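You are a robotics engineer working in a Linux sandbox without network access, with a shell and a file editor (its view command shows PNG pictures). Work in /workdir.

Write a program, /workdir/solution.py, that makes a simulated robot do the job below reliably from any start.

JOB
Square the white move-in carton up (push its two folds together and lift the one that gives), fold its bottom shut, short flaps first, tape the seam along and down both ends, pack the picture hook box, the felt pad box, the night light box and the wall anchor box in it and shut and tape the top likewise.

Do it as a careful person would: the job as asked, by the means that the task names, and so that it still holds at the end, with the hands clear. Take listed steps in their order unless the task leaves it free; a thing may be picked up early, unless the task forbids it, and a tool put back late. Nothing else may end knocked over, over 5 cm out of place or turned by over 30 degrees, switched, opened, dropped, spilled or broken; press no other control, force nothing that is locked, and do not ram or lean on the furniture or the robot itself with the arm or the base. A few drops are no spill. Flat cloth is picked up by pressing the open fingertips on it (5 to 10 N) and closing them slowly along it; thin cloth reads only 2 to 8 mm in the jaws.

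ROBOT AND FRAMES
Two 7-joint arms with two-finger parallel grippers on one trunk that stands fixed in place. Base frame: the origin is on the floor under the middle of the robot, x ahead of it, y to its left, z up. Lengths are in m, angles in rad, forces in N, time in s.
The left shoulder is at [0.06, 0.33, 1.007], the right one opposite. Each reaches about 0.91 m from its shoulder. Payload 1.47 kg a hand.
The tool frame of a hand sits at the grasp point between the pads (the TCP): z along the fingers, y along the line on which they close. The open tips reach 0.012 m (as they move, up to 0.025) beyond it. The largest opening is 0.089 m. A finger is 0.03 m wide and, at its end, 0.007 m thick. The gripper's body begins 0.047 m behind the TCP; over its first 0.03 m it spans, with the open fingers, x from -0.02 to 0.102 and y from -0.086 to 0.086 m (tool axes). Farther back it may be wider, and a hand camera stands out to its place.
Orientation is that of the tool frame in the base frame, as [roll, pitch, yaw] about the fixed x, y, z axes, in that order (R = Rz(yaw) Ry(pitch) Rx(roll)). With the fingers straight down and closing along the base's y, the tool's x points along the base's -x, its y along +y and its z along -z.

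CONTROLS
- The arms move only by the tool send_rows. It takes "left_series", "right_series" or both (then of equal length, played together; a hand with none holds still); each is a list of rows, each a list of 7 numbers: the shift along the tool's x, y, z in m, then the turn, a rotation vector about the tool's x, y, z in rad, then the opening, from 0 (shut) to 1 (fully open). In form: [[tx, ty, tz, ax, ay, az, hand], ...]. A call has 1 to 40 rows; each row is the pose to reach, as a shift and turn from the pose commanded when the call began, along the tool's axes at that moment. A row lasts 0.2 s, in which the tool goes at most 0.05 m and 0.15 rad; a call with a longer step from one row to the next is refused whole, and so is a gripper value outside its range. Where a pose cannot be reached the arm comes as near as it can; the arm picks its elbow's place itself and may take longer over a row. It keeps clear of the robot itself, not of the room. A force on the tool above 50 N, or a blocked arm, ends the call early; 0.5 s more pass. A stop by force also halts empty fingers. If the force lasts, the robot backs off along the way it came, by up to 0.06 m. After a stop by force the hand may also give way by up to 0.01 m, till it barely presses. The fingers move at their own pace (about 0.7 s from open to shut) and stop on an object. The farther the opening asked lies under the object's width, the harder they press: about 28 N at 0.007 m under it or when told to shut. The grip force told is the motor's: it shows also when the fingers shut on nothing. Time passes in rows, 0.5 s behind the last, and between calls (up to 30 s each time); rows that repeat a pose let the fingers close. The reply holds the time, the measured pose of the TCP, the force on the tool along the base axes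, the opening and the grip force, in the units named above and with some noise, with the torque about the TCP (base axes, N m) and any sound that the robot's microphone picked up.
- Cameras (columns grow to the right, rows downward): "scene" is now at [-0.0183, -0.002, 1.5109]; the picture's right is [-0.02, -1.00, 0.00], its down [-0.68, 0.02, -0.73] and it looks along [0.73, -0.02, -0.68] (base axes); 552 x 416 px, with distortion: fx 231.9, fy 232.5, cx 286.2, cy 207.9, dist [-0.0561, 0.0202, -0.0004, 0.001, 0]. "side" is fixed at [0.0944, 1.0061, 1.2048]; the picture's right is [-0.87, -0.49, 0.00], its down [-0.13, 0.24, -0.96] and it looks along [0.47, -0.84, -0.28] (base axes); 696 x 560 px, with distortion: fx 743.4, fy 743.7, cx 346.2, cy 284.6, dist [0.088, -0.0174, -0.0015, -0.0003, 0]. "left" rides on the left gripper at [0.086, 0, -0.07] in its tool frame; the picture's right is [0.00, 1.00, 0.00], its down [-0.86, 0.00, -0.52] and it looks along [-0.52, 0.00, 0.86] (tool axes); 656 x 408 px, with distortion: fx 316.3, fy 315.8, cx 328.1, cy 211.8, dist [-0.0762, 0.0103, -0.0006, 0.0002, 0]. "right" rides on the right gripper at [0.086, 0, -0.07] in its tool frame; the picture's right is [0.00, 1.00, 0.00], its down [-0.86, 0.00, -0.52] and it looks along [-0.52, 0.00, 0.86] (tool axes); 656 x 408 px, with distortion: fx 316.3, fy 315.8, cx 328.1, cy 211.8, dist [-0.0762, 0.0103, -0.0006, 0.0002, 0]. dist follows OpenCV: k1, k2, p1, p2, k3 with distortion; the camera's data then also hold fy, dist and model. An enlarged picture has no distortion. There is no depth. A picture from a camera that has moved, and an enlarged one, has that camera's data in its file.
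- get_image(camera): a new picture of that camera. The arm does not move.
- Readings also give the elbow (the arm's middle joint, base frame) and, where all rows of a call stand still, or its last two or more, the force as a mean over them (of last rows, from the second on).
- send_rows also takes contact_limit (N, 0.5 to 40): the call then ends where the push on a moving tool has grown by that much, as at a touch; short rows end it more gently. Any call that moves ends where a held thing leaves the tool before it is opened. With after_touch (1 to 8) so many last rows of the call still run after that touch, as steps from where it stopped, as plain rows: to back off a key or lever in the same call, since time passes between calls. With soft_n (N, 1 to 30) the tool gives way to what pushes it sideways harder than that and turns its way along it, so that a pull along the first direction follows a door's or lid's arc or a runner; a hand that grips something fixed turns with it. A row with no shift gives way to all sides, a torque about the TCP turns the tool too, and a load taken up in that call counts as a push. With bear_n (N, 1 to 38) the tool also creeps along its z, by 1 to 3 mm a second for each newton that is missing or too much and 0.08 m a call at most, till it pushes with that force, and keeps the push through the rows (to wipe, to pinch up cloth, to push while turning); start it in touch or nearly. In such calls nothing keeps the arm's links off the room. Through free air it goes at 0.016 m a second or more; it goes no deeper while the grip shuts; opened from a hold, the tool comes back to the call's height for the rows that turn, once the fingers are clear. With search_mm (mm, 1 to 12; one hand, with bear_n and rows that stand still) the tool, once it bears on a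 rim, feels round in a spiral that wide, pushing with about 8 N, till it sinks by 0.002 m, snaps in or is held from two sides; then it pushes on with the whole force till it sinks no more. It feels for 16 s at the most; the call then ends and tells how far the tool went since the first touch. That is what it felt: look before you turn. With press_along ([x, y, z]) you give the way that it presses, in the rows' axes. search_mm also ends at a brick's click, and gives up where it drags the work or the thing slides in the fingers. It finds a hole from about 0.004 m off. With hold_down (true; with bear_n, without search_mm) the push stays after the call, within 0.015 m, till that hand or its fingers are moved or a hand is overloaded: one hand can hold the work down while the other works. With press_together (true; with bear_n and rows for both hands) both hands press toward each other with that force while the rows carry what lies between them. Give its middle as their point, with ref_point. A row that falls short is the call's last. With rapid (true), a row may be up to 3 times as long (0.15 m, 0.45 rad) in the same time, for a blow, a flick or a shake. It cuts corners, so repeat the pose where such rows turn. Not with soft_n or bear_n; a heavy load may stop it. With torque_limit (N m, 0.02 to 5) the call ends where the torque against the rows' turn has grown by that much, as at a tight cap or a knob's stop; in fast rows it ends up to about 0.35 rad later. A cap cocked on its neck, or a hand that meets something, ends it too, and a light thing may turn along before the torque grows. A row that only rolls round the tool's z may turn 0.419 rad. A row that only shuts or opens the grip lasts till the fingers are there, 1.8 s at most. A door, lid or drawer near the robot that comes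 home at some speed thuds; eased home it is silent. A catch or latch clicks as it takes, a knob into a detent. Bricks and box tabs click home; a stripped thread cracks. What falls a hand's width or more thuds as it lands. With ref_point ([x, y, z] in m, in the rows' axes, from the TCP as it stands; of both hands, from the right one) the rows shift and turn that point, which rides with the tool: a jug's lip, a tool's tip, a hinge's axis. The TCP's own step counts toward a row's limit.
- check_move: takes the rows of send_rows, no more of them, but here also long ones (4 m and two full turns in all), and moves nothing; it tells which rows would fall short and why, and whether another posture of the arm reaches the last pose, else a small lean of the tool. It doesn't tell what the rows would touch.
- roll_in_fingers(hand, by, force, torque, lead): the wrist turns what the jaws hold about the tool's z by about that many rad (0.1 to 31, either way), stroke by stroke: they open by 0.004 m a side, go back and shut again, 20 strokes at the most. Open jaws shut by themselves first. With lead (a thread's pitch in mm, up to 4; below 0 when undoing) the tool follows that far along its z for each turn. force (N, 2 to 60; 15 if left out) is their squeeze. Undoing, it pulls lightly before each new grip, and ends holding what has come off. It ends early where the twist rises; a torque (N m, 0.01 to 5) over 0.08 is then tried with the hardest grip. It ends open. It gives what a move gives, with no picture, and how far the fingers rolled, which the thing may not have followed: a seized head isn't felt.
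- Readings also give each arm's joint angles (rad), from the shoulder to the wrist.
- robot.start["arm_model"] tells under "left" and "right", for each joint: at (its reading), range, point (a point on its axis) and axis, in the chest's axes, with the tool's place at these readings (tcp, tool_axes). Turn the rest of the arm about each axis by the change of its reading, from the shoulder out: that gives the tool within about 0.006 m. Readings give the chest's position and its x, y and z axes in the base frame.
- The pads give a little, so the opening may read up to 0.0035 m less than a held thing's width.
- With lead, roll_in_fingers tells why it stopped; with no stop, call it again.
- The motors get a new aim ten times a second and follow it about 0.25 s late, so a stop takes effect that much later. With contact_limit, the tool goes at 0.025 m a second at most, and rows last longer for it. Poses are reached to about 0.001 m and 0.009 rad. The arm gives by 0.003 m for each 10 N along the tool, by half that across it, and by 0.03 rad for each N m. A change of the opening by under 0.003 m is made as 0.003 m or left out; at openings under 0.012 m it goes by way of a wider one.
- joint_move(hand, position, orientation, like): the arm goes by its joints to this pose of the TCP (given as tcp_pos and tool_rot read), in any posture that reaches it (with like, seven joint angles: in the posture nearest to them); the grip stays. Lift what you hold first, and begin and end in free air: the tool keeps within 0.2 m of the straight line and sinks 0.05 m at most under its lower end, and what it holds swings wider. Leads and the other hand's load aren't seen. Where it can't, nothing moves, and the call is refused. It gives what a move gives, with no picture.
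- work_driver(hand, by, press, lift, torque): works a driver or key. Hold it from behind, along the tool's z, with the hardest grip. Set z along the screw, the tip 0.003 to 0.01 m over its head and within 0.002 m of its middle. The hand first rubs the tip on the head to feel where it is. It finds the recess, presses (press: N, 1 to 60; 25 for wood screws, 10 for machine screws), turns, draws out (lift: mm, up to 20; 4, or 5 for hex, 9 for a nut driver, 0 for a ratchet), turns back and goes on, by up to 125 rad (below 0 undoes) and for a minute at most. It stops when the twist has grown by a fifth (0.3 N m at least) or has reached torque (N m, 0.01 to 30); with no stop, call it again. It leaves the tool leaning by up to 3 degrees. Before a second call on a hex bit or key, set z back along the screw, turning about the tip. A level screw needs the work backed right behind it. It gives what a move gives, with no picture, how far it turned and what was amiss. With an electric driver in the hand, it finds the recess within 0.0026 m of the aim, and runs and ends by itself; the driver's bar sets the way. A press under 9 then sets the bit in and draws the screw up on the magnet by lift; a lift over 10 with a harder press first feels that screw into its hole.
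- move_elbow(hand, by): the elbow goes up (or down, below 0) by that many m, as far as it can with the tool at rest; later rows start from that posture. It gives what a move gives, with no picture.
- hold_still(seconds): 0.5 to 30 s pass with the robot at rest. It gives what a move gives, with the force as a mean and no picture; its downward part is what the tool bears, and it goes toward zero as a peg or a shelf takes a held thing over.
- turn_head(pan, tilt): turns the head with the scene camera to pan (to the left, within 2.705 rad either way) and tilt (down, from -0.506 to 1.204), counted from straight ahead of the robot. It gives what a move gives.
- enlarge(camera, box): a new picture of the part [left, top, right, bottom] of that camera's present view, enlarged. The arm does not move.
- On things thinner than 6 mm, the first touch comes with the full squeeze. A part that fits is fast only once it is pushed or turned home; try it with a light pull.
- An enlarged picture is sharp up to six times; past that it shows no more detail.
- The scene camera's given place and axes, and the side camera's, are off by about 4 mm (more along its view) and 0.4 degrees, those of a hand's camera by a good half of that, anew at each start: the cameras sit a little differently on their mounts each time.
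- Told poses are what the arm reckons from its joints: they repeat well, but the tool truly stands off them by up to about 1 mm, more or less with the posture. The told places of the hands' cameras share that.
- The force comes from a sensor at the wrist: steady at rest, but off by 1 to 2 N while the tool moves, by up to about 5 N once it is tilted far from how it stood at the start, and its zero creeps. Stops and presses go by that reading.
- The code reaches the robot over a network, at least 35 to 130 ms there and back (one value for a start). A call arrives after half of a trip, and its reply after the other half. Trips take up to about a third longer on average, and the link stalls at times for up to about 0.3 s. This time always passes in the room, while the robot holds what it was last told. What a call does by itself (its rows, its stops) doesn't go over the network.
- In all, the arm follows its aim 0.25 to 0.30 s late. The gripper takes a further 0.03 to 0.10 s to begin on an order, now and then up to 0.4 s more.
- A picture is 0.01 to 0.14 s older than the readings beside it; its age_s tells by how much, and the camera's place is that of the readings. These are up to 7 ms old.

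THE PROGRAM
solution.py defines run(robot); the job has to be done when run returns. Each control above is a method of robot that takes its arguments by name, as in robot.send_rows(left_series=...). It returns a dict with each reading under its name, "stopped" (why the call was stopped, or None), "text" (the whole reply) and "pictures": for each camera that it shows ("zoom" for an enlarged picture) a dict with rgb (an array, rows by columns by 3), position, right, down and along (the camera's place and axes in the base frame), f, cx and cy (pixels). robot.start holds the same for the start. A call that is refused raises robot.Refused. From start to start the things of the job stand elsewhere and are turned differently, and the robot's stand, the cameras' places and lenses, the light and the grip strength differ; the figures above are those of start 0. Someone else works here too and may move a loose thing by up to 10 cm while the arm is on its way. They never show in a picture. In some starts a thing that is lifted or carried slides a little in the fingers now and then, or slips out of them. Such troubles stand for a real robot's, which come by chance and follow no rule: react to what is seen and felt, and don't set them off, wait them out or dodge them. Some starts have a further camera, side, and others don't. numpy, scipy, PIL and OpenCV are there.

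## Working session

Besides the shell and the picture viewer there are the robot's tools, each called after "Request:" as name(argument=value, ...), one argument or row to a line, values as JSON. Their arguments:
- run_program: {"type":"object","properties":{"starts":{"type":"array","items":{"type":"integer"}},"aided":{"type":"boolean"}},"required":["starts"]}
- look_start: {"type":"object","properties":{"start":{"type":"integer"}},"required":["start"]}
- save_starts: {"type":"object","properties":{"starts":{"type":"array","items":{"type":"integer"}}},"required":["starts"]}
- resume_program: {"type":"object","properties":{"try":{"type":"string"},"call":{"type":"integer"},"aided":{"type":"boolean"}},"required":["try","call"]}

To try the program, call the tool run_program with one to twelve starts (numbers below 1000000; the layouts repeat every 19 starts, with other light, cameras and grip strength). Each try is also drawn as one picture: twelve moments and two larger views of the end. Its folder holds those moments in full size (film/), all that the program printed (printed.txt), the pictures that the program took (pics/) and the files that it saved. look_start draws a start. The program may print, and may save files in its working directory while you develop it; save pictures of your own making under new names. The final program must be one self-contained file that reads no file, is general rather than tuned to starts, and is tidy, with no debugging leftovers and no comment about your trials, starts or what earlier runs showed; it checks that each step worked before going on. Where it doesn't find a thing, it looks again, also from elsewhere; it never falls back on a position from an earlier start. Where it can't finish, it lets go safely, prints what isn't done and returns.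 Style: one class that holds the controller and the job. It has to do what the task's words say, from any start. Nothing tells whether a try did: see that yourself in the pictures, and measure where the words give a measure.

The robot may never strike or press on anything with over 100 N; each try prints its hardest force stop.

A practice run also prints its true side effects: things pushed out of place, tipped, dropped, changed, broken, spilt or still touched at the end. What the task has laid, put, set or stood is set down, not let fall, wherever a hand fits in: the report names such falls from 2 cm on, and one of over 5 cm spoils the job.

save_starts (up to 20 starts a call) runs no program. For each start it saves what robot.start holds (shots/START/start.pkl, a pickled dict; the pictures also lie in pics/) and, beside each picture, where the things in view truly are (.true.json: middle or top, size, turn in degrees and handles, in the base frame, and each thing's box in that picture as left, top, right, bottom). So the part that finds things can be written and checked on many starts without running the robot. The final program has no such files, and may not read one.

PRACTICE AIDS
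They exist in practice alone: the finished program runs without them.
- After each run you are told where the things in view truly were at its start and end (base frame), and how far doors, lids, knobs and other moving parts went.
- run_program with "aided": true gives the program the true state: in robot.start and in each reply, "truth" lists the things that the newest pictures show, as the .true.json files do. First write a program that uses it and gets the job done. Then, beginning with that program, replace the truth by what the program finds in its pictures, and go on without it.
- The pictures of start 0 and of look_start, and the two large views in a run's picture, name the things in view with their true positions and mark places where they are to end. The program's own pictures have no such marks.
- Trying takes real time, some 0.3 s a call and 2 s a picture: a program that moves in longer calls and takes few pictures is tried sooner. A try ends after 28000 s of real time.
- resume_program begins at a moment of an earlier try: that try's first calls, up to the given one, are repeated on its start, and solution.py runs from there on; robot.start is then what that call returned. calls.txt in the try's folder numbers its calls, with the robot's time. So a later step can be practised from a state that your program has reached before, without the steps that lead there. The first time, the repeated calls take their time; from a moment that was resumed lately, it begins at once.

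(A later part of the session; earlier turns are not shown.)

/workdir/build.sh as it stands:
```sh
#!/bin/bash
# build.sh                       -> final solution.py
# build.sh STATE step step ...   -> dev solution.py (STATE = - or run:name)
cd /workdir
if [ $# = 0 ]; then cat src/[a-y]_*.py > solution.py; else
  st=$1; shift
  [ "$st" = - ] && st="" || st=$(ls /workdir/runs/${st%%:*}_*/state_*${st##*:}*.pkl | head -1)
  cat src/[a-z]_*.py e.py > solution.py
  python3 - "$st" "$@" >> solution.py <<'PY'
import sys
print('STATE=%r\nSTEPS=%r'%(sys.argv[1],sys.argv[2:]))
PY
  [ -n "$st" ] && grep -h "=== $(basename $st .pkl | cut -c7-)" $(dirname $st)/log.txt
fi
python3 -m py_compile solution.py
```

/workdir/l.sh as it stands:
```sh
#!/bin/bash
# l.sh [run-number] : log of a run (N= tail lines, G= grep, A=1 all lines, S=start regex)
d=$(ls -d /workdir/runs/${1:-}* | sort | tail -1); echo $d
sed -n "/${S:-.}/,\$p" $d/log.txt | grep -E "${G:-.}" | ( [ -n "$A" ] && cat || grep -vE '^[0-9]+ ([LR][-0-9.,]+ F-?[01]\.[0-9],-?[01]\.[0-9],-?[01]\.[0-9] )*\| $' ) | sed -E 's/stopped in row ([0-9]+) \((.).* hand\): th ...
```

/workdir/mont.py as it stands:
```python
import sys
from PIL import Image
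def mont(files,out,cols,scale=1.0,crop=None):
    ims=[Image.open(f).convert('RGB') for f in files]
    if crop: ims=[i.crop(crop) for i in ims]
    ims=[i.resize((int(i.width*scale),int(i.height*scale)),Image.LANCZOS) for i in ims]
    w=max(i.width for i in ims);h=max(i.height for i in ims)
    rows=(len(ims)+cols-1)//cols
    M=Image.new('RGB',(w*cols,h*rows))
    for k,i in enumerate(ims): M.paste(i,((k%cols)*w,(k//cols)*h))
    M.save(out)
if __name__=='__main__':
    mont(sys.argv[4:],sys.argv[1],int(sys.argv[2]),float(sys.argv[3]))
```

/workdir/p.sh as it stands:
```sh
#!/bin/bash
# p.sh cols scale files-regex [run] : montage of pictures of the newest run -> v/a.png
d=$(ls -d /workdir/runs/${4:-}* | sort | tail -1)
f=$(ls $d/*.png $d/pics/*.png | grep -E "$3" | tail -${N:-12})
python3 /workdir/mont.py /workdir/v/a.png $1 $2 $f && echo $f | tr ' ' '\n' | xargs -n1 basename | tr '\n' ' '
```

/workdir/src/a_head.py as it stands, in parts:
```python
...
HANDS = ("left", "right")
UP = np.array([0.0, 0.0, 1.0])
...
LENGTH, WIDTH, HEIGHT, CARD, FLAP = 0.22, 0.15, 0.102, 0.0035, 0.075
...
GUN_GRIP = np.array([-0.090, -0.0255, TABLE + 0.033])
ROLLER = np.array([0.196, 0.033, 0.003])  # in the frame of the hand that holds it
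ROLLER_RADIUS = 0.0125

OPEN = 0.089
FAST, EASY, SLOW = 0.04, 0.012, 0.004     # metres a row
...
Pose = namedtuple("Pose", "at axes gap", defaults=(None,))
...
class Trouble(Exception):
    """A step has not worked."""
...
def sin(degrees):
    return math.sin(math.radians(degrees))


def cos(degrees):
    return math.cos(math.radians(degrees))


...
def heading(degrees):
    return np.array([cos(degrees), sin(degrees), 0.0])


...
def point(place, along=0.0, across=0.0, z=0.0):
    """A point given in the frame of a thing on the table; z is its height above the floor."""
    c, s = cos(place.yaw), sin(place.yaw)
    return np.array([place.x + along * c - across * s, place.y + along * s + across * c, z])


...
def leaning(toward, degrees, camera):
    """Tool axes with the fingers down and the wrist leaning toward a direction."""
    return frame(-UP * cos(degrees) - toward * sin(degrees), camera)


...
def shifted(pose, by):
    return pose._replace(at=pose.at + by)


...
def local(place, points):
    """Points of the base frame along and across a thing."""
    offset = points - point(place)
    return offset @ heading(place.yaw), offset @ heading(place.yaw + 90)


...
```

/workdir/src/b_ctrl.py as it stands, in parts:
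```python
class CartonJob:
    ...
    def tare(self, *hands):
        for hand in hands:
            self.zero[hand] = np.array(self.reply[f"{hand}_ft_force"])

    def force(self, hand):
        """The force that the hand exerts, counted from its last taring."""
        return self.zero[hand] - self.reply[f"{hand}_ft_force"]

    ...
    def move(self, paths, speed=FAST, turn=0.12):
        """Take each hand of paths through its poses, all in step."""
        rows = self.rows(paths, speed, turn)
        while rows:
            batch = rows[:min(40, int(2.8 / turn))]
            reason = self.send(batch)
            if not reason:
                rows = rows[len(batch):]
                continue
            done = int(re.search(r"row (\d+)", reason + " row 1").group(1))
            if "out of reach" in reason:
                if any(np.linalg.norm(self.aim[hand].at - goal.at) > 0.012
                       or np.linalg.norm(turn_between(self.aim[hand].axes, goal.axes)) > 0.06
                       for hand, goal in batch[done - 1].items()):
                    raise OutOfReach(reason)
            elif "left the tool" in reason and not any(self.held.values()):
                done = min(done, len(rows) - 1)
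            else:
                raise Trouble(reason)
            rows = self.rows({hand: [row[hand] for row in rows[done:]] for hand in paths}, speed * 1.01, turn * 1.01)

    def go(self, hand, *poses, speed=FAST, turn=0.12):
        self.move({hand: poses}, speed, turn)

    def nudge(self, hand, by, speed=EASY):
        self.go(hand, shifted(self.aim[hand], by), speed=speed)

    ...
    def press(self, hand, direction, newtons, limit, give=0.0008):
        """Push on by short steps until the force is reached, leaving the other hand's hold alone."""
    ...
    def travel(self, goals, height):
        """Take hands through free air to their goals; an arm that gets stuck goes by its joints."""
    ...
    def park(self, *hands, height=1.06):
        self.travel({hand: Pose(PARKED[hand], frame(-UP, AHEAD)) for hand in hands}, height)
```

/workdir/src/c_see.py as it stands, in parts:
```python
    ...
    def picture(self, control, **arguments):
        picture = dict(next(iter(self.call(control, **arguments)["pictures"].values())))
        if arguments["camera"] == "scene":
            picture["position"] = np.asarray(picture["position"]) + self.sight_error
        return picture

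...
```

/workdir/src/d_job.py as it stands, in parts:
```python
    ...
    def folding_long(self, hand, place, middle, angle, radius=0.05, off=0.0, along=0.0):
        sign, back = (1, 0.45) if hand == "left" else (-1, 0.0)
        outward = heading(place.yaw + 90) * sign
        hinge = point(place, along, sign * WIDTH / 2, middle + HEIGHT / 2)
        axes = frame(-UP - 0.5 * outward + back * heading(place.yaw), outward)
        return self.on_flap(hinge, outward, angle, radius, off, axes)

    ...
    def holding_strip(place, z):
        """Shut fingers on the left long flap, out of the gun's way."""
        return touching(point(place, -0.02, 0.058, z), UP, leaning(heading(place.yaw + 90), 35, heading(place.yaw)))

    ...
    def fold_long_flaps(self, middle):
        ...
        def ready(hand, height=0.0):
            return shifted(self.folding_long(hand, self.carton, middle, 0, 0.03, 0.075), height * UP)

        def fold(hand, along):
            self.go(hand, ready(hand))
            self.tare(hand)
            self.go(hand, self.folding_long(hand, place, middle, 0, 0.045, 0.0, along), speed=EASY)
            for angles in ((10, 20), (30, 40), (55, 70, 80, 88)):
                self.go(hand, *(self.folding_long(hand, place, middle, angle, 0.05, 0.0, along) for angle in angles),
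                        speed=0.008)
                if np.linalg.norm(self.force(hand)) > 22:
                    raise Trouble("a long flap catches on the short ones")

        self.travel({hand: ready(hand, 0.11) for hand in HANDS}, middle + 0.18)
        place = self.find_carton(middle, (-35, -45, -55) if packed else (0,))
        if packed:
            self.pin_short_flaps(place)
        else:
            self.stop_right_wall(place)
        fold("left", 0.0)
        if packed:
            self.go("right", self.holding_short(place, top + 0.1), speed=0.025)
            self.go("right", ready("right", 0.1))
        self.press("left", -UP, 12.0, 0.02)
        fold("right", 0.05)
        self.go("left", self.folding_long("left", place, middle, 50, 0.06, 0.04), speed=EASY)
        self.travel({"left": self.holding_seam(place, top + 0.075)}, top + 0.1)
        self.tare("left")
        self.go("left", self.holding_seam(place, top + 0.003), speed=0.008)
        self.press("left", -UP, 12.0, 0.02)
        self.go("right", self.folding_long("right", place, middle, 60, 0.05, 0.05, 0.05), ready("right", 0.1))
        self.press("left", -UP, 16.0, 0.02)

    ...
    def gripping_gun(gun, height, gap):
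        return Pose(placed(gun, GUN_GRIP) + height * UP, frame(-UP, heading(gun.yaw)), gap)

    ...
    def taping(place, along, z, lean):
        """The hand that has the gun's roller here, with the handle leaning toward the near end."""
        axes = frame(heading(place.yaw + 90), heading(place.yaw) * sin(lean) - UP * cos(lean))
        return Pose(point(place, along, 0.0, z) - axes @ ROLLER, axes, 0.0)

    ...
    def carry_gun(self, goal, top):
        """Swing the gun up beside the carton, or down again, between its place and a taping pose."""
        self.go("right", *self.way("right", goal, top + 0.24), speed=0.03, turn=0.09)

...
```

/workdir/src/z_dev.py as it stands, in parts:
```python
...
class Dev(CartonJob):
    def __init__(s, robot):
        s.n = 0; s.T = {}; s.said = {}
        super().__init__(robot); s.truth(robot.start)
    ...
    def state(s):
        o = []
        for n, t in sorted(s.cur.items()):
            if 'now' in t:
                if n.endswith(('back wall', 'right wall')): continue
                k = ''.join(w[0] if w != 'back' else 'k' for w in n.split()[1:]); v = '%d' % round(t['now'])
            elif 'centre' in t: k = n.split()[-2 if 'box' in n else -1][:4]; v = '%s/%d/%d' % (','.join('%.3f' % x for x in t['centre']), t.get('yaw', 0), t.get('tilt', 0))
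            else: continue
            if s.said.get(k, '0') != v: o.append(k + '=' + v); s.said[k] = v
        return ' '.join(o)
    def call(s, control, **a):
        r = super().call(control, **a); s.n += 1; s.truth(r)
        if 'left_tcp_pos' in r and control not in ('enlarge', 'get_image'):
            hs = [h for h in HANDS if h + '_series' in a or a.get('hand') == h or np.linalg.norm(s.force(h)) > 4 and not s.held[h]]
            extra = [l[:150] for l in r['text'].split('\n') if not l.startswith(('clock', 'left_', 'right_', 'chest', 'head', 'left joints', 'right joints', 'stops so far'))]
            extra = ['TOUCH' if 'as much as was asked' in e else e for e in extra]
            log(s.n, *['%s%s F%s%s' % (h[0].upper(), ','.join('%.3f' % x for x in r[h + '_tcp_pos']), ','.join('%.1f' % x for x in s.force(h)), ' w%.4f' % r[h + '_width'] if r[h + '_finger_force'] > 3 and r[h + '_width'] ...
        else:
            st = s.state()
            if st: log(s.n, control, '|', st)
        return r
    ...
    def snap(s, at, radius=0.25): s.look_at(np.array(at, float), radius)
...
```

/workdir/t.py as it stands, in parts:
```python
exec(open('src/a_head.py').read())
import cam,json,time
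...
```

```bash
cd /workdir; N=45 W=250 A=1 ./l.sh 022; N=40 W=250 A=1 ./l.sh 024
```

```text
/workdir/runs/022_start1
1 t=234.8 L[0.5203, -0.1426, 0.9643] F[-0.8, 0.5, -1.6] w0.0696  left OFF 0.0546 0.018 stopped in row 5 (left hand): the held thing left the tool; the commanded pose is now the  | C[0.448, -0.192, 0.866]y-100.0t90 kbf=90.3 fbf=90.3 ftf=0.8 lbf=92.5 l
2 t=238.8 L[0.3493, 0.5002, 1.1] F[-0.5, 0.7, -1.4] w0.0696  | C[0.448, -0.192, 0.866]y-100.0t90 kbf=90.3 ktf=1.9 fbf=90.3 lbf=92.5 lw=87.4 rbf=90.1 rw=87.4 gun[0.509, -0.297, 1.072]y89.0t90
3 t=239.8 R[0.5069, -0.2787, 1.1382] F[0.0, -0.1, -4.0] w0.0221  | C[0.448, -0.192, 0.866]y-100.0t90 kbf=90.3 fbf=90.3 ftf=0.8 lbf=92.5 lw=87.4 rbf=90.1 rw=87.4 gun[0.507, -0.297, 1.081]y-125.0t90
6 t=242.6 R[0.511, -0.2539, 1.1315] F[0.0, 0.0, -4.0] w0.0221  | C[0.448, -0.192, 0.866]y-100.0t90 kbf=90.3 fbf=90.3 ftf=0.8 lbf=92.5 lw=87.4 rbf=90.1 rw=87.4 gun[0.511, -0.272, 1.074]y-114.0t90
7 t=244.2 R[0.5149, -0.2295, 1.1326] F[-0.2, 0.0, -3.9] w0.0221  | C[0.448, -0.192, 0.866]y-100.0t90 kbf=90.3 fbf=90.3 ftf=0.8 lbf=92.5 lw=87.4 rbf=90.1 rw=87.4 gun[0.516, -0.248, 1.075]y-101.0t90
8 t=246.1 R[0.5194, -0.2047, 1.1309] F[-0.1, -0.1, -3.9] w0.0221  | C[0.448, -0.192, 0.866]y-100.0t90 kbf=90.3 ktf=1.9 fbf=90.3 ftf=0.8 lbf=92.5 lw=87.4 rbf=90.1 rw=87.4 gun[0.52, -0.223, 1.073]y-117.0t90
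9 t=247.9 R[0.5235, -0.1805, 1.1293] F[0.0, 0.0, -3.8] w0.0221  heard: snap | C[0.448, -0.192, 0.866]y-100.0t90 kbf=90.3 fbf=90.3 ftf=0.8 lbf=92.5 lw=87.4 rbf=90.1 rw=87.4 gun[0.524, -0.199, 1.072]y-95.0t90
11 t=252.6 R[0.5566, 0.0055, 1.0833] F[-0.1, 0.0, -2.9] w0.0221  heard: rip, rip | C[0.447, -0.192, 0.866]y-100.0t90 kbf=90.3 ktf=0.8 fbf=90.3 ftf=1.8 lbf=92.5 lw=87.4 rbf=90.1 gun[0.55, -0.05, 1.06]y-101.0t90
[0.679, 0.52, 0.417, 1.356, -1.222, 1.752, -2.199]
14 t=254.4 R[0.5602, 0.029, 1.0833] F[-0.1, 0.2, -3.8] w0.0221  | C[0.447, -0.192, 0.866]y-100.0t90 kbf=90.3 fbf=90.3 ftf=1.8 lbf=92.5 lw=87.4 rbf=90.1 gun[0.554, -0.026, 1.06]y-101.0t90
15 t=255.4 R[0.561, 0.0346, 1.0828] F[0.0, 0.0, -3.7] w0.0221  heard: rip | C[0.447, -0.192, 0.866]y-100.0t90 kbf=90.3 fbf=90.3 ftf=1.8 lbf=92.5 lw=87.4 rbf=90.1 gun[0.555, -0.021, 1.06]y-101.0t90
16 t=256.5 R[0.5618, 0.0381, 1.0789] F[0.0, 0.5, -3.1] w0.0221  | C[0.447, -0.193, 0.866]y-100.0t90 kbf=90.3 fbf=90.3 ftf=1.6 lbf=92.5 lw=87.4 rbf=90.1 gun[0.555, -0.017, 1.056]y-101.0t90
17 t=257.5 R[0.5622, 0.0403, 1.0733] F[0.0, 0.7, -3.1] w0.0221  | C[0.446, -0.195, 0.866]y-100.0t90 kbf=90.3 fbf=90.3 ftf=1.5 lbf=92.5 lw=87.4 rbf=90.1 gun[0.556, -0.015, 1.05]y-101.0t90
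19 t=259.4 R[0.5617, 0.0386, 1.0532] F[0.0, 0.1, -3.7] w0.0221  | C[0.445, -0.199, 0.866]y-99.0t90 kbf=90.3 fbf=90.3 ftf=1.5 lbf=92.5 lw=87.4 rbf=90.1 gun[0.555, -0.016, 1.03]y-101.0t90
20 t=261.1 R[0.562, 0.0388, 1.033] F[-0.2, 0.1, -3.8] w0.0221  | C[0.445, -0.199, 0.866]y-99.0t90 kbf=90.3 fbf=90.3 ftf=1.5 lbf=92.5 lw=87.4 rbf=90.1 gun[0.556, -0.016, 1.01]y-101.0t90
21 t=262.7 R[0.5617, 0.0387, 1.0127] F[0.0, 0.2, -3.7] w0.0221  | C[0.445, -0.2, 0.866]y-99.0t90 kbf=90.3 fbf=90.3 ftf=1.5 lbf=92.5 lw=87.4 rbf=90.1 gun[0.555, -0.016, 0.99]y-101.0t90
23 t=265.0 R[0.5668, 0.0689, 1.0129] F[-0.1, 0.0, -3.9] w0.0221  | C[0.445, -0.2, 0.866]y-99.0t90 kbf=90.3 fbf=90.3 ftf=1.5 lbf=92.5 lw=87.4 rbf=90.1 gun[0.561, 0.014, 0.99]y-101.0t90
/workdir/runs/024_start1
1 t=3.5 R[0.4496, -0.3599, 1.0501] F[-0.2, 0.2, -0.4] w0.0888 jm | lw=2 rw=2
   q [-0.014, -0.298, -0.054, 2.107, -0.014, 1.333, -0.061]
2 t=6.9 L[0.4498, 0.2495, 1.0502] F[0.0, 0.2, 0.0] w0.0888 jm | lw=2 rw=2
   q [0.072, -0.276, 0.115, 2.086, 0.033, 1.332, 0.173]
[ 0.0687 -0.8283  1.1753] [0.4214 0.9069 0.    ]
3 t=9.3 R[0.2499, -0.2006, 1.2491] F[0.2, 0.2, -0.1] w0.0888  | 
4 t=11.7 L[0.5011, 0.1019, 0.9761] F[0.3, 0.0, -0.3] w0.0548  | lw=2
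5 t=12.8 L[0.501, 0.1017, 0.976] F[0.2, 0.0, -0.3] w0.0548 R[0.2495, -0.2004, 1.2493] F[0.0, 0.0, 0.1] w0.0888 hold | lw=2
```

```bash
cd /workdir; python3 - <<'E'
s=open('src/d_job.py').read()
a=s.index('        def fold(hand, along):'); b=s.index('        self.travel({hand: ready(hand, 0.11)')
s=s[:a]+'''        def fold(hand, along):
            def poses(*angles):
                return [self.folding_long(hand, place, middle, angle, np.interp(angle, [0, 45], [0.062, 0.048]), 0.0, along)
                        for angle in angles]

            self.go(hand, ready(hand))
            self.tare(hand)
            self.go(hand, *poses(0), speed=EASY)
            for angles in ((10, 20), (30, 40), (55, 70, 85, 95)):
                self.go(hand, *poses(*angles), speed=0.008)
                if np.linalg.norm(self.force(hand)) > 22:
                    raise Trouble("a long flap catches on the short ones")

'''+s[b:]
s=s.replace('''        self.press("left", -UP, 12.0, 0.02)
        fold("right", 0.05)''','''        self.press("left", -UP, 18.0, 0.02)
        fold("right", 0.05)''')
s+='''
    def lay_tape(self, middle):
        """Roll the tape up the far wall, along the seam and down the near wall, and cut it."""
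        place, way = self.carton, heading(self.carton.yaw)
        top, end = middle + HEIGHT / 2 + CARD / 2, (LENGTH + CARD) / 2

        def roll(*steps):
            self.go("right", *(self.taping(place, *step) for step in steps), speed=0.006, turn=0.05)

        def bear(direction, newtons, give):
            """Press the roller on; returns where it is aimed for that, along the seam and in height."""
            self.press("right", direction, newtons, 0.035, give)
            aimed = self.aim["right"].at + self.aim["right"].axes @ ROLLER
            return local(place, aimed)[0], aimed[2]

        def corner(wall, height, lean):
            """The roller's way from a wall round the edge onto the top."""
            return [(wall - math.copysign(0.008, wall) * (1 - cos(angle)), height - 0.008 * (1 - sin(angle)), lean)
                    for angle in (0, 30, 60, 90)]

        outside = end + ROLLER_RADIUS + 0.014
        self.carry_gun(self.taping(place, outside, top + 0.04, 0), top)
        self.go("right", self.taping(place, outside, top - TAPE_END, 0), speed=0.02)
        self.press("left", -UP, 16.0, 0.02)
        self.tare("right")
        far, _ = bear(-way, 2.5, 0.002)
        roll(*corner(far, top + ROLLER_RADIUS - 0.004, 0), (end - 0.02, top + ROLLER_RADIUS - 0.004, 0))
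        _, height = bear(-UP, 5.0, 0.0008)
        roll((0.03, height, 0))
        self.nudge("left", 0.03 * UP)
        self.go("left", self.holding_strip(place, top + 0.03))
        self.tare("left")
        self.go("left", self.holding_strip(place, top), speed=0.008)
        self.press("left", -UP, 16.0, 0.02)
        roll((-0.03, height, 15), (-0.09, height, 46))
        self.tare("right")
        near = far - 2 * (end + ROLLER_RADIUS) + 0.01
        roll(*corner(near, height, 46)[::-1], (near, top - 0.01, 46))
        near, _ = bear(way, 2.5, 0.002)
        roll((near, top - 0.035, 46))
        near, _ = bear(way, 2.5, 0.002)
        roll((near, top - TAPE_END, 46))
        self.near = near
'''
open('src/d_job.py','w').write(s)
s=open('src/a_head.py').read()
s=s.replace("ROLLER_RADIUS = 0.0125\n","ROLLER_RADIUS = 0.0125\nTAPE_END = 0.06                           # how far the tape goes down an end wall\n")
open('src/a_head.py','w').write(s)
E
cat > e.py <<'E'
def exp(j):
    for lean in (40,34,28):
        j.go('right', j.taping(j.carton, j.near, 0.9187-TAPE_END, lean), turn=0.03)
    j.snap(point(j.carton,-.11,z=.88),0.18)
E
./build.sh 036:1_fold 'j.fold_long_flaps(ON_FLAPS)' 'j.park("right")' 'j.find_carton(ON_FLAPS)' take_gun 'j.lay_tape(ON_FLAPS)' 'j.snap(point(j.carton,z=.92),0.25)' 'exp(j)'
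```

```text
=== 1_fold_long_flaps call 87 t=193 carton (0.6175,-0.1260,-26.7)
```

Request:
resume_program(
  try="036_start0",
  call=87,
  aided=true,
)

```text
start 0: the program ran to its end; ended at 293 s after 52 calls; force stops 0; side effects: mk gun is still touched; picture: runs/037_start0/film.png
truly, at the start (base frame, m): white move-in carton middle [0.69, -0.23, 0.742], turned -90.0 degrees; picture hook box middle [0.805, 0.281, 0.766], turned -172.0 degrees; white move-in carton inside top [0.645, -0.23, 0.818], turned -90.0 degrees; felt pad box middle [0.69, 0.264, 0.763], turned -172.0 degrees; night light box middle [0.82, 0.182, 0.768], turned -172.0 degrees; wall anchor box middle [0.705, 0.165, 0.765], turned -172.0 degrees; white move-in carton left bottom flap middle [0.605, -0.195, 0.748], turned to 0.0 degrees (shut 90.0, open 0.0); white move-in carton front bottom flap middle [0.601, -0.23, 0.742], turned to 0.0 degrees (shut 90.0, open 0.0); white move-in carton back bottom flap middle [0.601, -0.38, 0.751], turned to 0.0 degrees (shut 90.0, open 0.0); white move-in carton right bottom flap middle [0.605, -0.415, 0.744], turned to -0.0 degrees (shut 90.0, open 0.0); white move-in carton left wall middle [0.69, -0.195, 0.748], turned to 2.0 degrees (shut 90.0, open 0.0); white move-in carton back wall middle [0.69, -0.38, 0.751], turned to 178.0 degrees (shut 90.0, open 0.0); white move-in carton left top flap middle [0.775, -0.195, 0.748], turned to 0.0 degrees (shut 90.0, open 0.0); white move-in carton front top flap middle [0.779, -0.23, 0.742], turned to 0.0 degrees (shut 90.0, open 0.0); white move-in carton back top flap middle [0.779, -0.38, 0.751], turned to 0.0 degrees (shut 90.0, open 0.0); spares board middle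 [0.755, 0.223, 0.744], turned -172.0 degrees
truly, at the end (base frame, m): white move-in carton middle [0.588, -0.193, 0.866], turned -27.0 degrees; picture hook box middle [0.805, 0.281, 0.766], turned -172.0 degrees; felt pad box middle [0.69, 0.264, 0.763], turned -172.0 degrees; night light box middle [0.82, 0.182, 0.768], turned -172.0 degrees; wall anchor box middle [0.705, 0.165, 0.765], turned -172.0 degrees; white move-in carton left bottom flap middle [0.558, -0.094, 0.908], turned to 97.5 degrees (shut 90.0, open 0.0); red tape gun middle [0.692, -0.158, 1.071], turned 137.0 degrees; white move-in carton front bottom flap middle [0.605, -0.159, 0.917], turned to 90.5 degrees (shut 90.0, open 0.0); white move-in carton back bottom flap middle [0.645, -0.093, 0.917], turned to 90.4 degrees (shut 90.0, open 0.0); white move-in carton left wall middle [0.525, -0.076, 0.866], turned to 87.6 degrees (shut 90.0, open 0.0); white move-in carton back wall middle [0.662, -0.059, 0.866], turned to 92.4 degrees (shut 90.0, open 0.0); white move-in carton right bottom flap middle [0.691, -0.158, 0.912], turned to 91.8 degrees (shut 90.0, open 0.0); white move-in carton left top flap middle [0.525, -0.076, 0.782], turned to -0.0 degrees (shut 90.0, open 0.0); white move-in carton right wall middle [0.725, -0.176, 0.866], turned to 87.6 degrees (shut 90.0, open 0.0); white move-in carton front top flap middle [0.588, -0.193, 0.778], turned to 0.5 degrees (shut 90.0, open 0.0); white move-in carton back top flap middle [0.661, -0.06, 0.778], turned to 2.2 degrees (shut 90.0, open 0.0)
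truly, parts that move: white move-in carton left bottom flap turns from 90 (shut) to 0 (open) degrees: 0 at the start, 0 to 160.9 on the way, 97.5 at the end; white move-in carton front bottom flap turns from 90 (shut) to 0 (open) degrees: 0 at the start, 0 to 90.5 on the way, 90.5 at the end; white move-in carton back bottom flap turns from 90 (shut) to 0 (open) degrees: 0 at the start, -1.5 to 90.4 on the way, 90.4 at the end; white move-in carton right bottom flap turns from 90 (shut) to 0 (open) degrees: -0 at the start, -0 to 147.9 on the way, 91.8 at the end; white move-in carton left wall turns from 90 (shut) to 0 (open) degrees: 2 at the start, 2 to 87.7 on the way, 87.6 at the end; white move-in carton back wall turns from 90 (shut) to 0 (open) degrees: 178 at the start, 92.3 to 178 on the way, 92.4 at the end; white move-in carton left top flap turns from 90 (shut) to 0 (open) degrees: 0 at the start, 0 to 0 on the way, -0 at the end; white move-in carton front top flap turns from 90 (shut) to 0 (open) degrees: 0 at the start, 0 to 4.1 on the way, 0.5 at the end
```

```bash
cd /workdir; ./l.sh
```

```text
/workdir/runs/037_start0
=== 0_fold_long_flaps call 87 t=193 carton (0.6175,-0.1260,-26.7)
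88 L0.615,-0.020,1.061 F0.5,-0.1,-0.3 R0.612,-0.228,1.063 F0.2,0.3,0.2 | C=0.584,-0.196,0.866/-27/90 kbf=-2 ktf=1 lbf=98 lw=88 rbf=90 pad=0.690,0.264,0.763/-172/0 ligh=0.820,0.182,0.768/-172/0 hook=0.805,0.281,0.766/-172/0 anch=0.
  fit 1 (0.6175,-0.1260,-26.7) -> (0.6200,-0.1260,-27.2) seen 0.86 0.1s
92 R0.575,-0.214,0.930 F0.4,1.1,-0.2 | C=0.586,-0.192,0.866/-27/90 kbf=-1
94 L0.657,-0.033,0.999 F-0.5,-1.7,-0.2 | C=0.586,-0.192,0.866/-27/89 kbf=4 lw=87 rbf=89
95 L0.649,-0.049,0.996 F-2.3,-4.6,-2.7 R0.574,-0.217,0.930 F3.0,4.8,-0.5 | C=0.586,-0.194,0.866/-27/90 kbf=18 ftf=2
96 L0.641,-0.067,0.985 F-1.4,-3.1,-4.4 R0.574,-0.217,0.930 F2.0,4.6,-0.3 | kbf=38 ftf=3
97 L0.630,-0.088,0.950 F0.2,-5.1,-7.6 R0.574,-0.216,0.930 F0.9,4.6,0.0 | kbf=82 ftf=2 rbf=90
98 L0.630,-0.088,0.945 F0.9,-4.7,-8.9 R0.574,-0.216,0.930 F0.6,4.4,0.0 | kbf=90
99 L0.630,-0.088,0.945 F3.2,-5.9,-14.6 R0.574,-0.216,0.930 F0.3,4.5,0.0 | 
100 L0.629,-0.090,0.945 F3.5,-4.1,-14.4 R0.540,-0.281,0.968 F0.2,1.3,0.2 | C=0.585,-0.196,0.866/-27/90 ktf=-1 ftf=4
101 L0.629,-0.090,0.945 F3.6,-3.8,-14.5 R0.618,-0.237,1.000 F0.9,0.8,0.0 | fbf=3
102 L0.631,-0.088,0.945 F1.4,-5.4,-13.7 R0.629,-0.219,0.998 F4.0,3.8,-3.0 | C=0.587,-0.194,0.866/-27/90 ktf=2 fbf=18 ftf=1
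103 L0.631,-0.088,0.945 F1.6,-4.8,-13.7 R0.638,-0.202,0.987 F2.3,1.8,-5.3 | ktf=1 fbf=38 ftf=2
104 L0.630,-0.089,0.945 F1.6,-4.2,-13.6 R0.648,-0.182,0.950 F2.2,2.0,-7.3 | C=0.586,-0.195,0.866/-27/90 fbf=88
105 L0.643,-0.060,1.011 F-0.1,0.1,0.5 R0.649,-0.180,0.950 F0.2,-0.1,-6.1 | C=0.587,-0.194,0.866/-27/90 kbf=53 ktf=2 ftf=1 lw=88
106 L0.566,-0.099,1.018 F-0.2,-0.3,0.5 R0.649,-0.180,0.949 F0.6,0.1,-5.8 | fbf=90
107 L0.567,-0.099,0.948 F-0.4,0.9,-4.0 R0.649,-0.180,0.949 F0.2,-0.1,-5.7 | C=0.587,-0.193,0.866/-27/90 kbf=84
108 L0.567,-0.099,0.944 F0.0,-0.2,-7.0 R0.649,-0.180,0.948 F-0.1,0.0,-5.1 | kbf=88
109 L0.567,-0.100,0.943 F3.9,-1.6,-12.0 w0.0624 R0.649,-0.180,0.948 F-1.3,-0.4,-4.3 | kbf=90
110 L0.567,-0.101,0.944 F2.4,-0.5,-11.0 R0.540,-0.281,1.069 F0.3,-0.3,-0.5 | 
111 L0.567,-0.101,0.943 F2.7,-0.5,-14.2 w0.0612 | 
=== 1_park call 111 t=241 carton (0.6200,-0.1260,-27.2)
112 L0.567,-0.101,0.943 F2.9,-1.0,-14.3 w0.0612 R0.393,-0.451,1.075 F-0.2,-1.2,-0.2 | 
113 L0.567,-0.101,0.943 F3.0,-0.9,-14.4 w0.0612 R0.386,-0.460,1.075 F0.4,-1.0,-0.1 right hand out of reach, approached as far as the arm can: row 2 (row 2: the arm would meet the robot's body; short by 0.01 m and 0.105 rad) | 
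114 L0.567,-0.101,0.943 F2.6,-0.4,-14.4 w0.0612 R0.300,-0.560,1.080 F-0.2,-1.7,0.0 | 
115 L0.567,-0.101,0.943 F2.5,-0.5,-14.3 w0.0612 R0.299,-0.560,1.080 F-0.2,-1.7,-0.1 | 
=== 2_find_carton call 115 t=253 carton (0.6200,-0.1260,-27.2)
  fit 2 (0.6200,-0.1260,-27.2) -> (0.6210,-0.1235,-26.7) seen 0.81 0.1s
=== 3_take_gun call 116 t=253 carton (0.6210,-0.1235,-26.7)
117 L0.567,-0.101,0.943 F2.8,-0.6,-14.3 w0.0612 R0.658,-0.588,0.904 F-0.2,-1.3,0.0 | gun=0.719,-0.575,0.769/0/0
  fit 3 (0.7485,-0.5604,0.8) -> (0.7550,-0.5631,0.8) seen 0.70 0.2s
119 L0.567,-0.101,0.943 F3.0,-0.9,-14.6 w0.0612 R0.665,-0.591,0.814 F-0.1,-2.3,-0.3 | 
120 L0.567,-0.101,0.943 F2.9,-0.6,-14.5 w0.0612 R0.665,-0.591,0.774 F-0.5,0.6,-0.1 | 
121 L0.567,-0.101,0.943 F2.5,-0.4,-14.2 w0.0612 R0.665,-0.590,0.774 F0.0,1.6,0.2 w0.0220 | gun=0.719,-0.573,0.769/0/0
122 L0.567,-0.101,0.943 F3.0,-0.8,-14.5 w0.0612 R0.665,-0.590,0.824 F-0.1,0.7,4.6 w0.0220 | gun=0.719,-0.573,0.818/0/0
=== 4_lay_tape call 122 t=264 carton (0.6210,-0.1235,-26.7)
123 L0.567,-0.101,0.943 F2.6,-0.3,-14.0 w0.0612 R0.733,-0.345,1.159 F0.6,3.8,4.2 w0.0220 | gun=0.772,-0.378,1.131/-56/57
124 L0.567,-0.101,0.943 F3.4,-1.0,-14.6 w0.0612 R0.772,-0.203,1.156 F0.5,4.6,4.7 w0.0220 | gun=0.790,-0.207,1.099/137/90
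125 L0.567,-0.101,0.943 F3.2,-0.9,-14.4 w0.0612 R0.772,-0.203,1.056 F0.9,5.0,4.1 w0.0220 | gun=0.790,-0.207,1.000/108/90
126 L0.567,-0.101,0.943 F2.8,-0.5,-14.2 w0.0612 R0.768,-0.200,1.055 F-0.5,-0.3,0.5 w0.0220 | gun=0.785,-0.205,0.998/145/90
127 L0.567,-0.101,0.943 F3.1,-0.8,-14.5 w0.0612 R0.765,-0.199,1.055 F-1.5,0.3,0.8 w0.0220 | gun=0.782,-0.204,0.999/-32/90
128 L0.567,-0.101,0.943 F2.8,-0.8,-14.3 w0.0612 R0.763,-0.199,1.055 F-3.5,1.5,0.6 w0.0220 | gun=0.781,-0.204,0.999/-25/90
129 L0.567,-0.101,0.943 F3.2,-0.9,-14.5 w0.0612 R0.765,-0.199,1.056 F-1.8,0.4,0.8 w0.0220 | gun=0.782,-0.204,0.999/-32/90
130 L0.567,-0.101,0.943 F3.2,-0.9,-14.5 w0.0612 R0.764,-0.199,1.055 F-2.1,0.2,0.9 w0.0220 | gun=0.782,-0.204,0.998/-24/90
131 L0.567,-0.101,0.943 F3.3,-1.0,-14.7 w0.0612 R0.763,-0.199,1.055 F-3.0,1.0,0.5 w0.0220 | gun=0.781,-0.203,0.999/-24/90
132 L0.567,-0.101,0.943 F2.8,-0.6,-14.2 w0.0612 R0.764,-0.199,1.055 F-2.1,0.6,0.9 w0.0220 | gun=0.782,-0.204,0.999/-27/90
133 L0.567,-0.101,0.943 F2.5,-0.5,-14.2 w0.0612 R0.730,-0.181,1.128 F-1.4,0.1,-6.5 w0.0220 heard: rip, rip | rbf=92 gun=0.748,-0.186,1.072/106/90
134 L0.567,-0.101,0.943 F2.6,-0.6,-14.1 w0.0612 R0.731,-0.181,1.128 F-1.1,0.4,-6.1 w0.0220 | gun=0.748,-0.186,1.072/118/90
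135 L0.567,-0.101,0.943 F2.4,-0.4,-13.9 w0.0612 R0.731,-0.182,1.128 F-1.1,-0.3,-6.1 w0.0220 | gun=0.748,-0.186,1.071/118/90
136 L0.567,-0.101,0.943 F2.6,-0.6,-14.2 w0.0612 R0.731,-0.182,1.128 F-0.9,-0.2,-5.5 w0.0220 | gun=0.748,-0.186,1.071/130/90
137 L0.567,-0.101,0.943 F2.4,-0.5,-13.9 w0.0612 R0.675,-0.154,1.128 F-0.9,0.0,-6.3 w0.0220 heard: rip, rip | gun=0.693,-0.158,1.071/125/90
138 L0.567,-0.098,0.960 F0.0,0.0,-0.2 LEFT-TOOL l | C=0.588,-0.193,0.866/-27/90 ftf=0 gun=0.692,-0.158,1.071/136/90
File "solution.py", line 1121, in lay_tape File "solution.py", line 454, in nudge File "solution.py", line 451, in go File "solution.py", line 447, in move <run_path>.Trouble: LEFT-TOOL l
=== fail call 138 t=293 carton (0.6210,-0.1235,-26.7)
```

```bash
cd /workdir; python3 - <<'E'
s=open('src/b_ctrl.py').read()
s=s.replace('''elif "left the tool" in reason and not any(self.held.values()):''','''elif "left the tool" in reason and not any(self.held[hand] and f"({hand} hand)" in reason for hand in HANDS):''')
open('src/b_ctrl.py','w').write(s)
s=open('src/d_job.py').read()
s=s.replace('''        self.nudge("left", 0.03 * UP)
        self.go("left", self.holding_strip(place, top + 0.03))''','''        self.go("left", shifted(self.aim["left"], 0.03 * UP)._replace(gap=0.07), speed=EASY)
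        self.go("left", self.holding_strip(place, top + 0.03))''')
s=s.replace("2.5, 0.002)","2.5, 0.0012)")
open('src/d_job.py','w').write(s)
s=open('src/z_dev.py').read()
s=s.replace("or np.linalg.norm(s.force(h)) > 4 and not s.held[h]]","or np.linalg.norm(s.force(h) - s.lastf[h]) > 2.5]\n            for h in hs: s.lastf[h] = s.force(h)")
s=s.replace("s.n = 0; s.T","s.lastf = {h: 0 for h in HANDS}; s.n = 0; s.T")
s=s.replace("elif 'centre' in t: k","elif 'gun' in n and s.held['right']: continue\n            elif 'centre' in t: k")
open('src/z_dev.py','w').write(s)
E
./build.sh 037:4_lay 'j.lay_tape(ON_FLAPS)' 'j.snap(point(j.carton,z=.92),0.25)' 'exp(j)'
```

```text
=== 4_lay_tape call 122 t=264 carton (0.6210,-0.1235,-26.7)
```

Request:
resume_program(
  try="037_start0",
  call=122,
  aided=true,
)

```text
start 0: the program ran to its end; ended at 320 s after 33 calls; force stops 0; side effects: mk carton back bottom is still touched; mk gun is still touched; picture: runs/038_start0/film.png
truly, at the start (base frame, m): white move-in carton middle [0.69, -0.23, 0.742], turned -90.0 degrees; picture hook box middle [0.805, 0.281, 0.766], turned -172.0 degrees; white move-in carton inside top [0.645, -0.23, 0.818], turned -90.0 degrees; felt pad box middle [0.69, 0.264, 0.763], turned -172.0 degrees; night light box middle [0.82, 0.182, 0.768], turned -172.0 degrees; wall anchor box middle [0.705, 0.165, 0.765], turned -172.0 degrees; white move-in carton left bottom flap middle [0.605, -0.195, 0.748], turned to 0.0 degrees (shut 90.0, open 0.0); white move-in carton front bottom flap middle [0.601, -0.23, 0.742], turned to 0.0 degrees (shut 90.0, open 0.0); white move-in carton back bottom flap middle [0.601, -0.38, 0.751], turned to 0.0 degrees (shut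 90.0, open 0.0); white move-in carton right bottom flap middle [0.605, -0.415, 0.744], turned to -0.0 degrees (shut 90.0, open 0.0); white move-in carton left wall middle [0.69, -0.195, 0.748], turned to 2.0 degrees (shut 90.0, open 0.0); white move-in carton back wall middle [0.69, -0.38, 0.751], turned to 178.0 degrees (shut 90.0, open 0.0); white move-in carton left top flap middle [0.775, -0.195, 0.748], turned to 0.0 degrees (shut 90.0, open 0.0); white move-in carton front top flap middle [0.779, -0.23, 0.742], turned to 0.0 degrees (shut 90.0, open 0.0); white move-in carton back top flap middle [0.779, -0.38, 0.751], turned to 0.0 degrees (shut 90.0, open 0.0); spares board middle [0.755, 0.223, 0.744], turned -172.0 degrees
truly, at the end (base frame, m): white move-in carton middle [0.595, -0.196, 0.866], turned -25.0 degrees; picture hook box middle [0.805, 0.281, 0.766], turned -172.0 degrees; felt pad box middle [0.69, 0.264, 0.763], turned -172.0 degrees; night light box middle [0.82, 0.182, 0.768], turned -172.0 degrees; wall anchor box middle [0.705, 0.165, 0.765], turned -172.0 degrees; white move-in carton back bottom flap middle [0.649, -0.094, 0.917], turned to 90.3 degrees (shut 90.0, open 0.0); white move-in carton back wall middle [0.665, -0.059, 0.866], turned to 92.4 degrees (shut 90.0, open 0.0); red tape gun middle [0.491, -0.053, 1.009], turned -21.0 degrees; white move-in carton left bottom flap middle [0.562, -0.097, 0.908], turned to 97.5 degrees (shut 90.0, open 0.0); white move-in carton front bottom flap middle [0.611, -0.161, 0.917], turned to 90.5 degrees (shut 90.0, open 0.0); white move-in carton right bottom flap middle [0.697, -0.157, 0.912], turned to 91.7 degrees (shut 90.0, open 0.0); white move-in carton left wall middle [0.528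, -0.08, 0.866], turned to 87.6 degrees (shut 90.0, open 0.0); white move-in carton back top flap middle [0.665, -0.06, 0.778], turned to 1.3 degrees (shut 90.0, open 0.0); white move-in carton right wall middle [0.731, -0.175, 0.866], turned to 87.6 degrees (shut 90.0, open 0.0); white move-in carton left top flap middle [0.528, -0.08, 0.782], turned to -0.0 degrees (shut 90.0, open 0.0); white move-in carton front top flap middle [0.595, -0.196, 0.778], turned to 0.4 degrees (shut 90.0, open 0.0)
truly, parts that move: white move-in carton left bottom flap turns from 90 (shut) to 0 (open) degrees: 0 at the start, 0 to 97.6 on the way, 97.5 at the end; white move-in carton front bottom flap turns from 90 (shut) to 0 (open) degrees: 0 at the start, 0 to 90.5 on the way, 90.5 at the end; white move-in carton back bottom flap turns from 90 (shut) to 0 (open) degrees: 0 at the start, -1.5 to 90.4 on the way, 90.3 at the end; white move-in carton right bottom flap turns from 90 (shut) to 0 (open) degrees: -0 at the start, -0 to 92.1 on the way, 91.7 at the end; white move-in carton left wall turns from 90 (shut) to 0 (open) degrees: 2 at the start, 2 to 87.7 on the way, 87.6 at the end; white move-in carton back wall turns from 90 (shut) to 0 (open) degrees: 178 at the start, 92.3 to 178 on the way, 92.4 at the end; white move-in carton left top flap turns from 90 (shut) to 0 (open) degrees: 0 at the start, 0 to 0 on the way, -0 at the end; white move-in carton front top flap turns from 90 (shut) to 0 (open) degrees: 0 at the start, 0 to 4.1 on the way, 0.4 at the end
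```

```bash
cd /workdir; ./l.sh; ls runs/038*/pics
```

```text
/workdir/runs/038_start0
=== 0_lay_tape call 122 t=264 carton (0.6210,-0.1235,-26.7)
123 L0.567,-0.101,0.943 F2.6,-0.3,-14.1 w0.0612 R0.733,-0.345,1.159 F1.0,4.0,4.7 w0.0220 | C=0.587,-0.193,0.866/-27/90 kbf=90 ktf=2 fbf=90 ftf=1 lbf=98 lw=88 rbf=90 pad=0.690,0.264,0.763/-172/0 ligh=0.820,0.182,0.768/-172/0 hook=0
124 R0.772,-0.202,1.155 F1.0,4.6,4.9 w0.0220 | 
125 R0.772,-0.203,1.056 F0.4,5.1,4.9 w0.0220 | 
126 R0.770,-0.201,1.056 F0.1,-0.4,-0.3 w0.0220 | 
127 R0.766,-0.200,1.055 F-0.1,-0.1,0.0 w0.0220 | 
128 R0.765,-0.200,1.056 F-1.1,0.4,-0.2 w0.0220 | 
129 R0.763,-0.199,1.055 F-2.2,0.9,-0.3 w0.0220 | 
130 R0.730,-0.181,1.130 F-0.7,-0.1,-8.0 w0.0220 heard: rip, rip | rbf=92
131 R0.730,-0.181,1.130 F-0.7,-0.4,-6.9 w0.0220 | 
132 R0.731,-0.181,1.130 F-0.7,-0.9,-7.0 w0.0220 | 
133 R0.731,-0.181,1.130 F-0.6,-0.7,-4.8 w0.0220 | 
134 R0.675,-0.154,1.130 F-0.2,0.0,-3.6 w0.0220 heard: rip, rip | 
135 L0.566,-0.099,0.961 F0.1,0.0,0.1 | C=0.588,-0.193,0.866/-27/90
137 L0.635,-0.051,0.942 F-0.2,-0.2,-0.8 | C=0.587,-0.193,0.866/-27/90
138 L0.635,-0.051,0.941 F2.1,-1.8,-7.9 | 
139 L0.635,-0.051,0.940 F4.4,-3.3,-13.8 | C=0.587,-0.194,0.866/-27/90
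140 R0.468,-0.050,1.104 F-0.7,-0.2,-8.0 w0.0220 heard: rip, rip, rip, rip, rip | ktf=1
141 R0.434,-0.033,1.092 F-0.2,-0.3,-2.5 w0.0220 heard: rip | 
142 L0.635,-0.052,0.940 F1.9,-1.0,-12.8 R0.411,-0.017,1.083 F8.8,-5.0,-17.6 w0.0220 heard: rip | 
143 R0.408,-0.016,1.080 F4.3,-3.3,-14.3 w0.0224 | C=0.587,-0.195,0.866/-27/90 ftf=2
144 R0.405,-0.015,1.078 F2.2,-2.9,-11.8 w0.0227 | 
145 R0.404,-0.015,1.078 F4.1,-2.8,-11.9 w0.0227 | 
146 R0.404,-0.017,1.069 F-0.1,-0.1,2.7 w0.0220 | 
147 R0.406,-0.019,1.068 F0.4,-0.2,2.2 w0.0220 | 
148 R0.407,-0.019,1.069 F2.4,-1.7,2.2 w0.0220 | 
149 R0.408,-0.019,1.044 F2.4,-1.4,2.1 w0.0220 | 
150 R0.408,-0.020,1.019 F2.3,-1.6,1.8 w0.0220 | C=0.588,-0.195,0.866/-27/90
=== 1_snap call 150 t=316 carton (0.6210,-0.1235,-26.7)
=== 2_exp call 151 t=316 carton (0.6210,-0.1235,-26.7)
152 R0.423,-0.026,1.031 F3.9,-2.3,1.3 w0.0220 heard: snap | C=0.588,-0.195,0.866/-26/90
153 L0.637,-0.053,0.940 F-3.1,2.0,-12.0 R0.437,-0.033,1.042 F8.4,-4.2,-2.4 w0.0220 | C=0.591,-0.195,0.866/-26/90 ktf=2
154 R0.453,-0.040,1.052 F11.0,-4.9,-6.1 w0.0224 | C=0.595,-0.196,0.866/-25/90 ktf=1
155 enlarge | ftf=0
=== end call 155 t=320 carton (0.6210,-0.1235,-26.7)
191_zoom.json
191_zoom.png
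196_zoom.json
196_zoom.png
```

```bash
cd /workdir; ./p.sh 2 1.0 zoom
```

```text
191_zoom.png 196_zoom.png 
```

View /workdir/v/a.png

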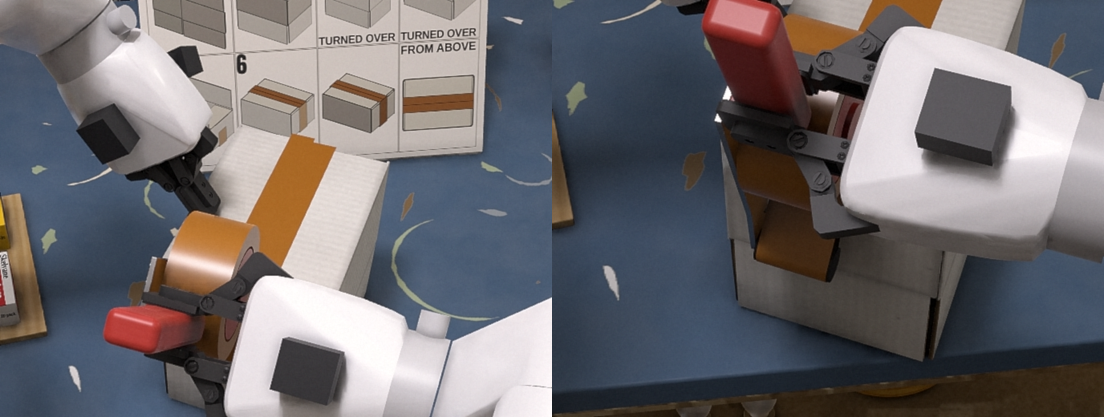

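```bash
cd /workdir; python3 - <<'E'
s=open('src/d_job.py').read()
a=s.index('    def lay_tape')
s=s[:a]+'''    def lay_tape(self, middle):
        """Roll the tape up the far wall, along the seam and down the near wall, and cut it."""
        place, way = self.carton, heading(self.carton.yaw)
        top, end = middle + HEIGHT / 2 + CARD / 2, (LENGTH + CARD) / 2 + ROLLER_RADIUS

        def roll(*steps):
            self.go("right", *(self.taping(place, *step) for step in steps), speed=0.006, turn=0.05)

        def bear(direction, newtons, give):
            """Press the roller on; returns where it is aimed for that, along the seam and in height."""
            self.press("right", direction, newtons, 0.035, give)
            aimed = self.aim["right"].at + self.aim["right"].axes @ ROLLER
            return local(place, aimed)[0], aimed[2]

        def corner(wall, height, lean):
            """The roller's way from a wall round the edge onto the top."""
            return [(wall - math.copysign(0.01, wall) * (1 - cos(angle)), height - 0.01 * (1 - sin(angle)), lean)
                    for angle in (0, 30, 60, 90)]

        self.carry_gun(self.taping(place, end + 0.014, top + 0.04, 0), top)
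        self.go("right", self.taping(place, end + 0.014, top - TAPE_END, 0), speed=0.02)
        self.press("left", -UP, 16.0, 0.02)
        self.tare("right")
        far, _ = bear(-way, 2.5, 0.0012)
        height = top + ROLLER_RADIUS - 0.002
        roll(*corner(far, height, 0), (end - 0.025, height, 0))
        _, height = bear(-UP, 5.0, 0.0005)
        roll((0.03, height, 0))
        self.go("left", shifted(self.aim["left"], 0.03 * UP)._replace(gap=0.07), speed=EASY)
        self.go("left", self.holding_strip(place, top + 0.03))
        self.tare("left")
        self.go("left", self.holding_strip(place, top), speed=0.008)
        self.press("left", -UP, 16.0, 0.02)
        roll((-0.03, height, 15), (-0.09, height, 46))
        self.tare("right")
        near = far - 2 * end - (height - top - ROLLER_RADIUS) * sin(46)
        roll(*corner(near, height, 46)[::-1], (near, top - 0.004, 46))
        for depth in (TAPE_END / 2, TAPE_END):
            near, _ = bear(way, 2.5, 0.0012)
            roll((near, top - depth, 46))
        self.sounds = ""
        for lean in (42, 39, 36, 33):
            if "snap" not in self.sounds:
                roll((near, top - TAPE_END, lean))
        roll((near - 0.025, top - TAPE_END, 44))
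        if "snap" not in self.sounds:
            raise Trouble("the tape is not cut")
        self.move({"right": [self.taping(place, near - 0.025, top + 0.04, 40)],
                   "left": [self.holding_strip(place, top + 0.1)]}, 0.02)
        self.park("left")
        self.carry_gun(self.gripping_gun(self.gun, 0.2, 0.0), top)
'''
s=s.replace('''        self.go("right", *self.way("right", goal, top + 0.24), speed=0.03, turn=0.09)''','''        self.go("right", *self.way("right", goal, top + 0.24), speed=0.03, turn=0.09)''')
open('src/d_job.py','w').write(s)
s=open('src/a_head.py').read()
s=s.replace("ROLLER = np.array([0.196, 0.033, 0.003])","ROLLER = np.array([0.198, 0.034, 0.003])")
open('src/a_head.py','w').write(s)
E
cat > e.py <<'E'
def exp(j):
    way=heading(j.carton.yaw)
    j.snap(point(j.carton,z=.88),0.2)
    j.travel({'right':Pose(point(j.carton,0.15,0,0.95), leaning(way,-5,way),OPEN)},1.05)
    j.picture('get_image',camera='right')
    j.park('right')
E
./build.sh 037:4_lay 'j.lay_tape(ON_FLAPS)' put_gun_back 'exp(j)' turn_upright
```

```text
=== 4_lay_tape call 122 t=264 carton (0.6210,-0.1235,-26.7)
```

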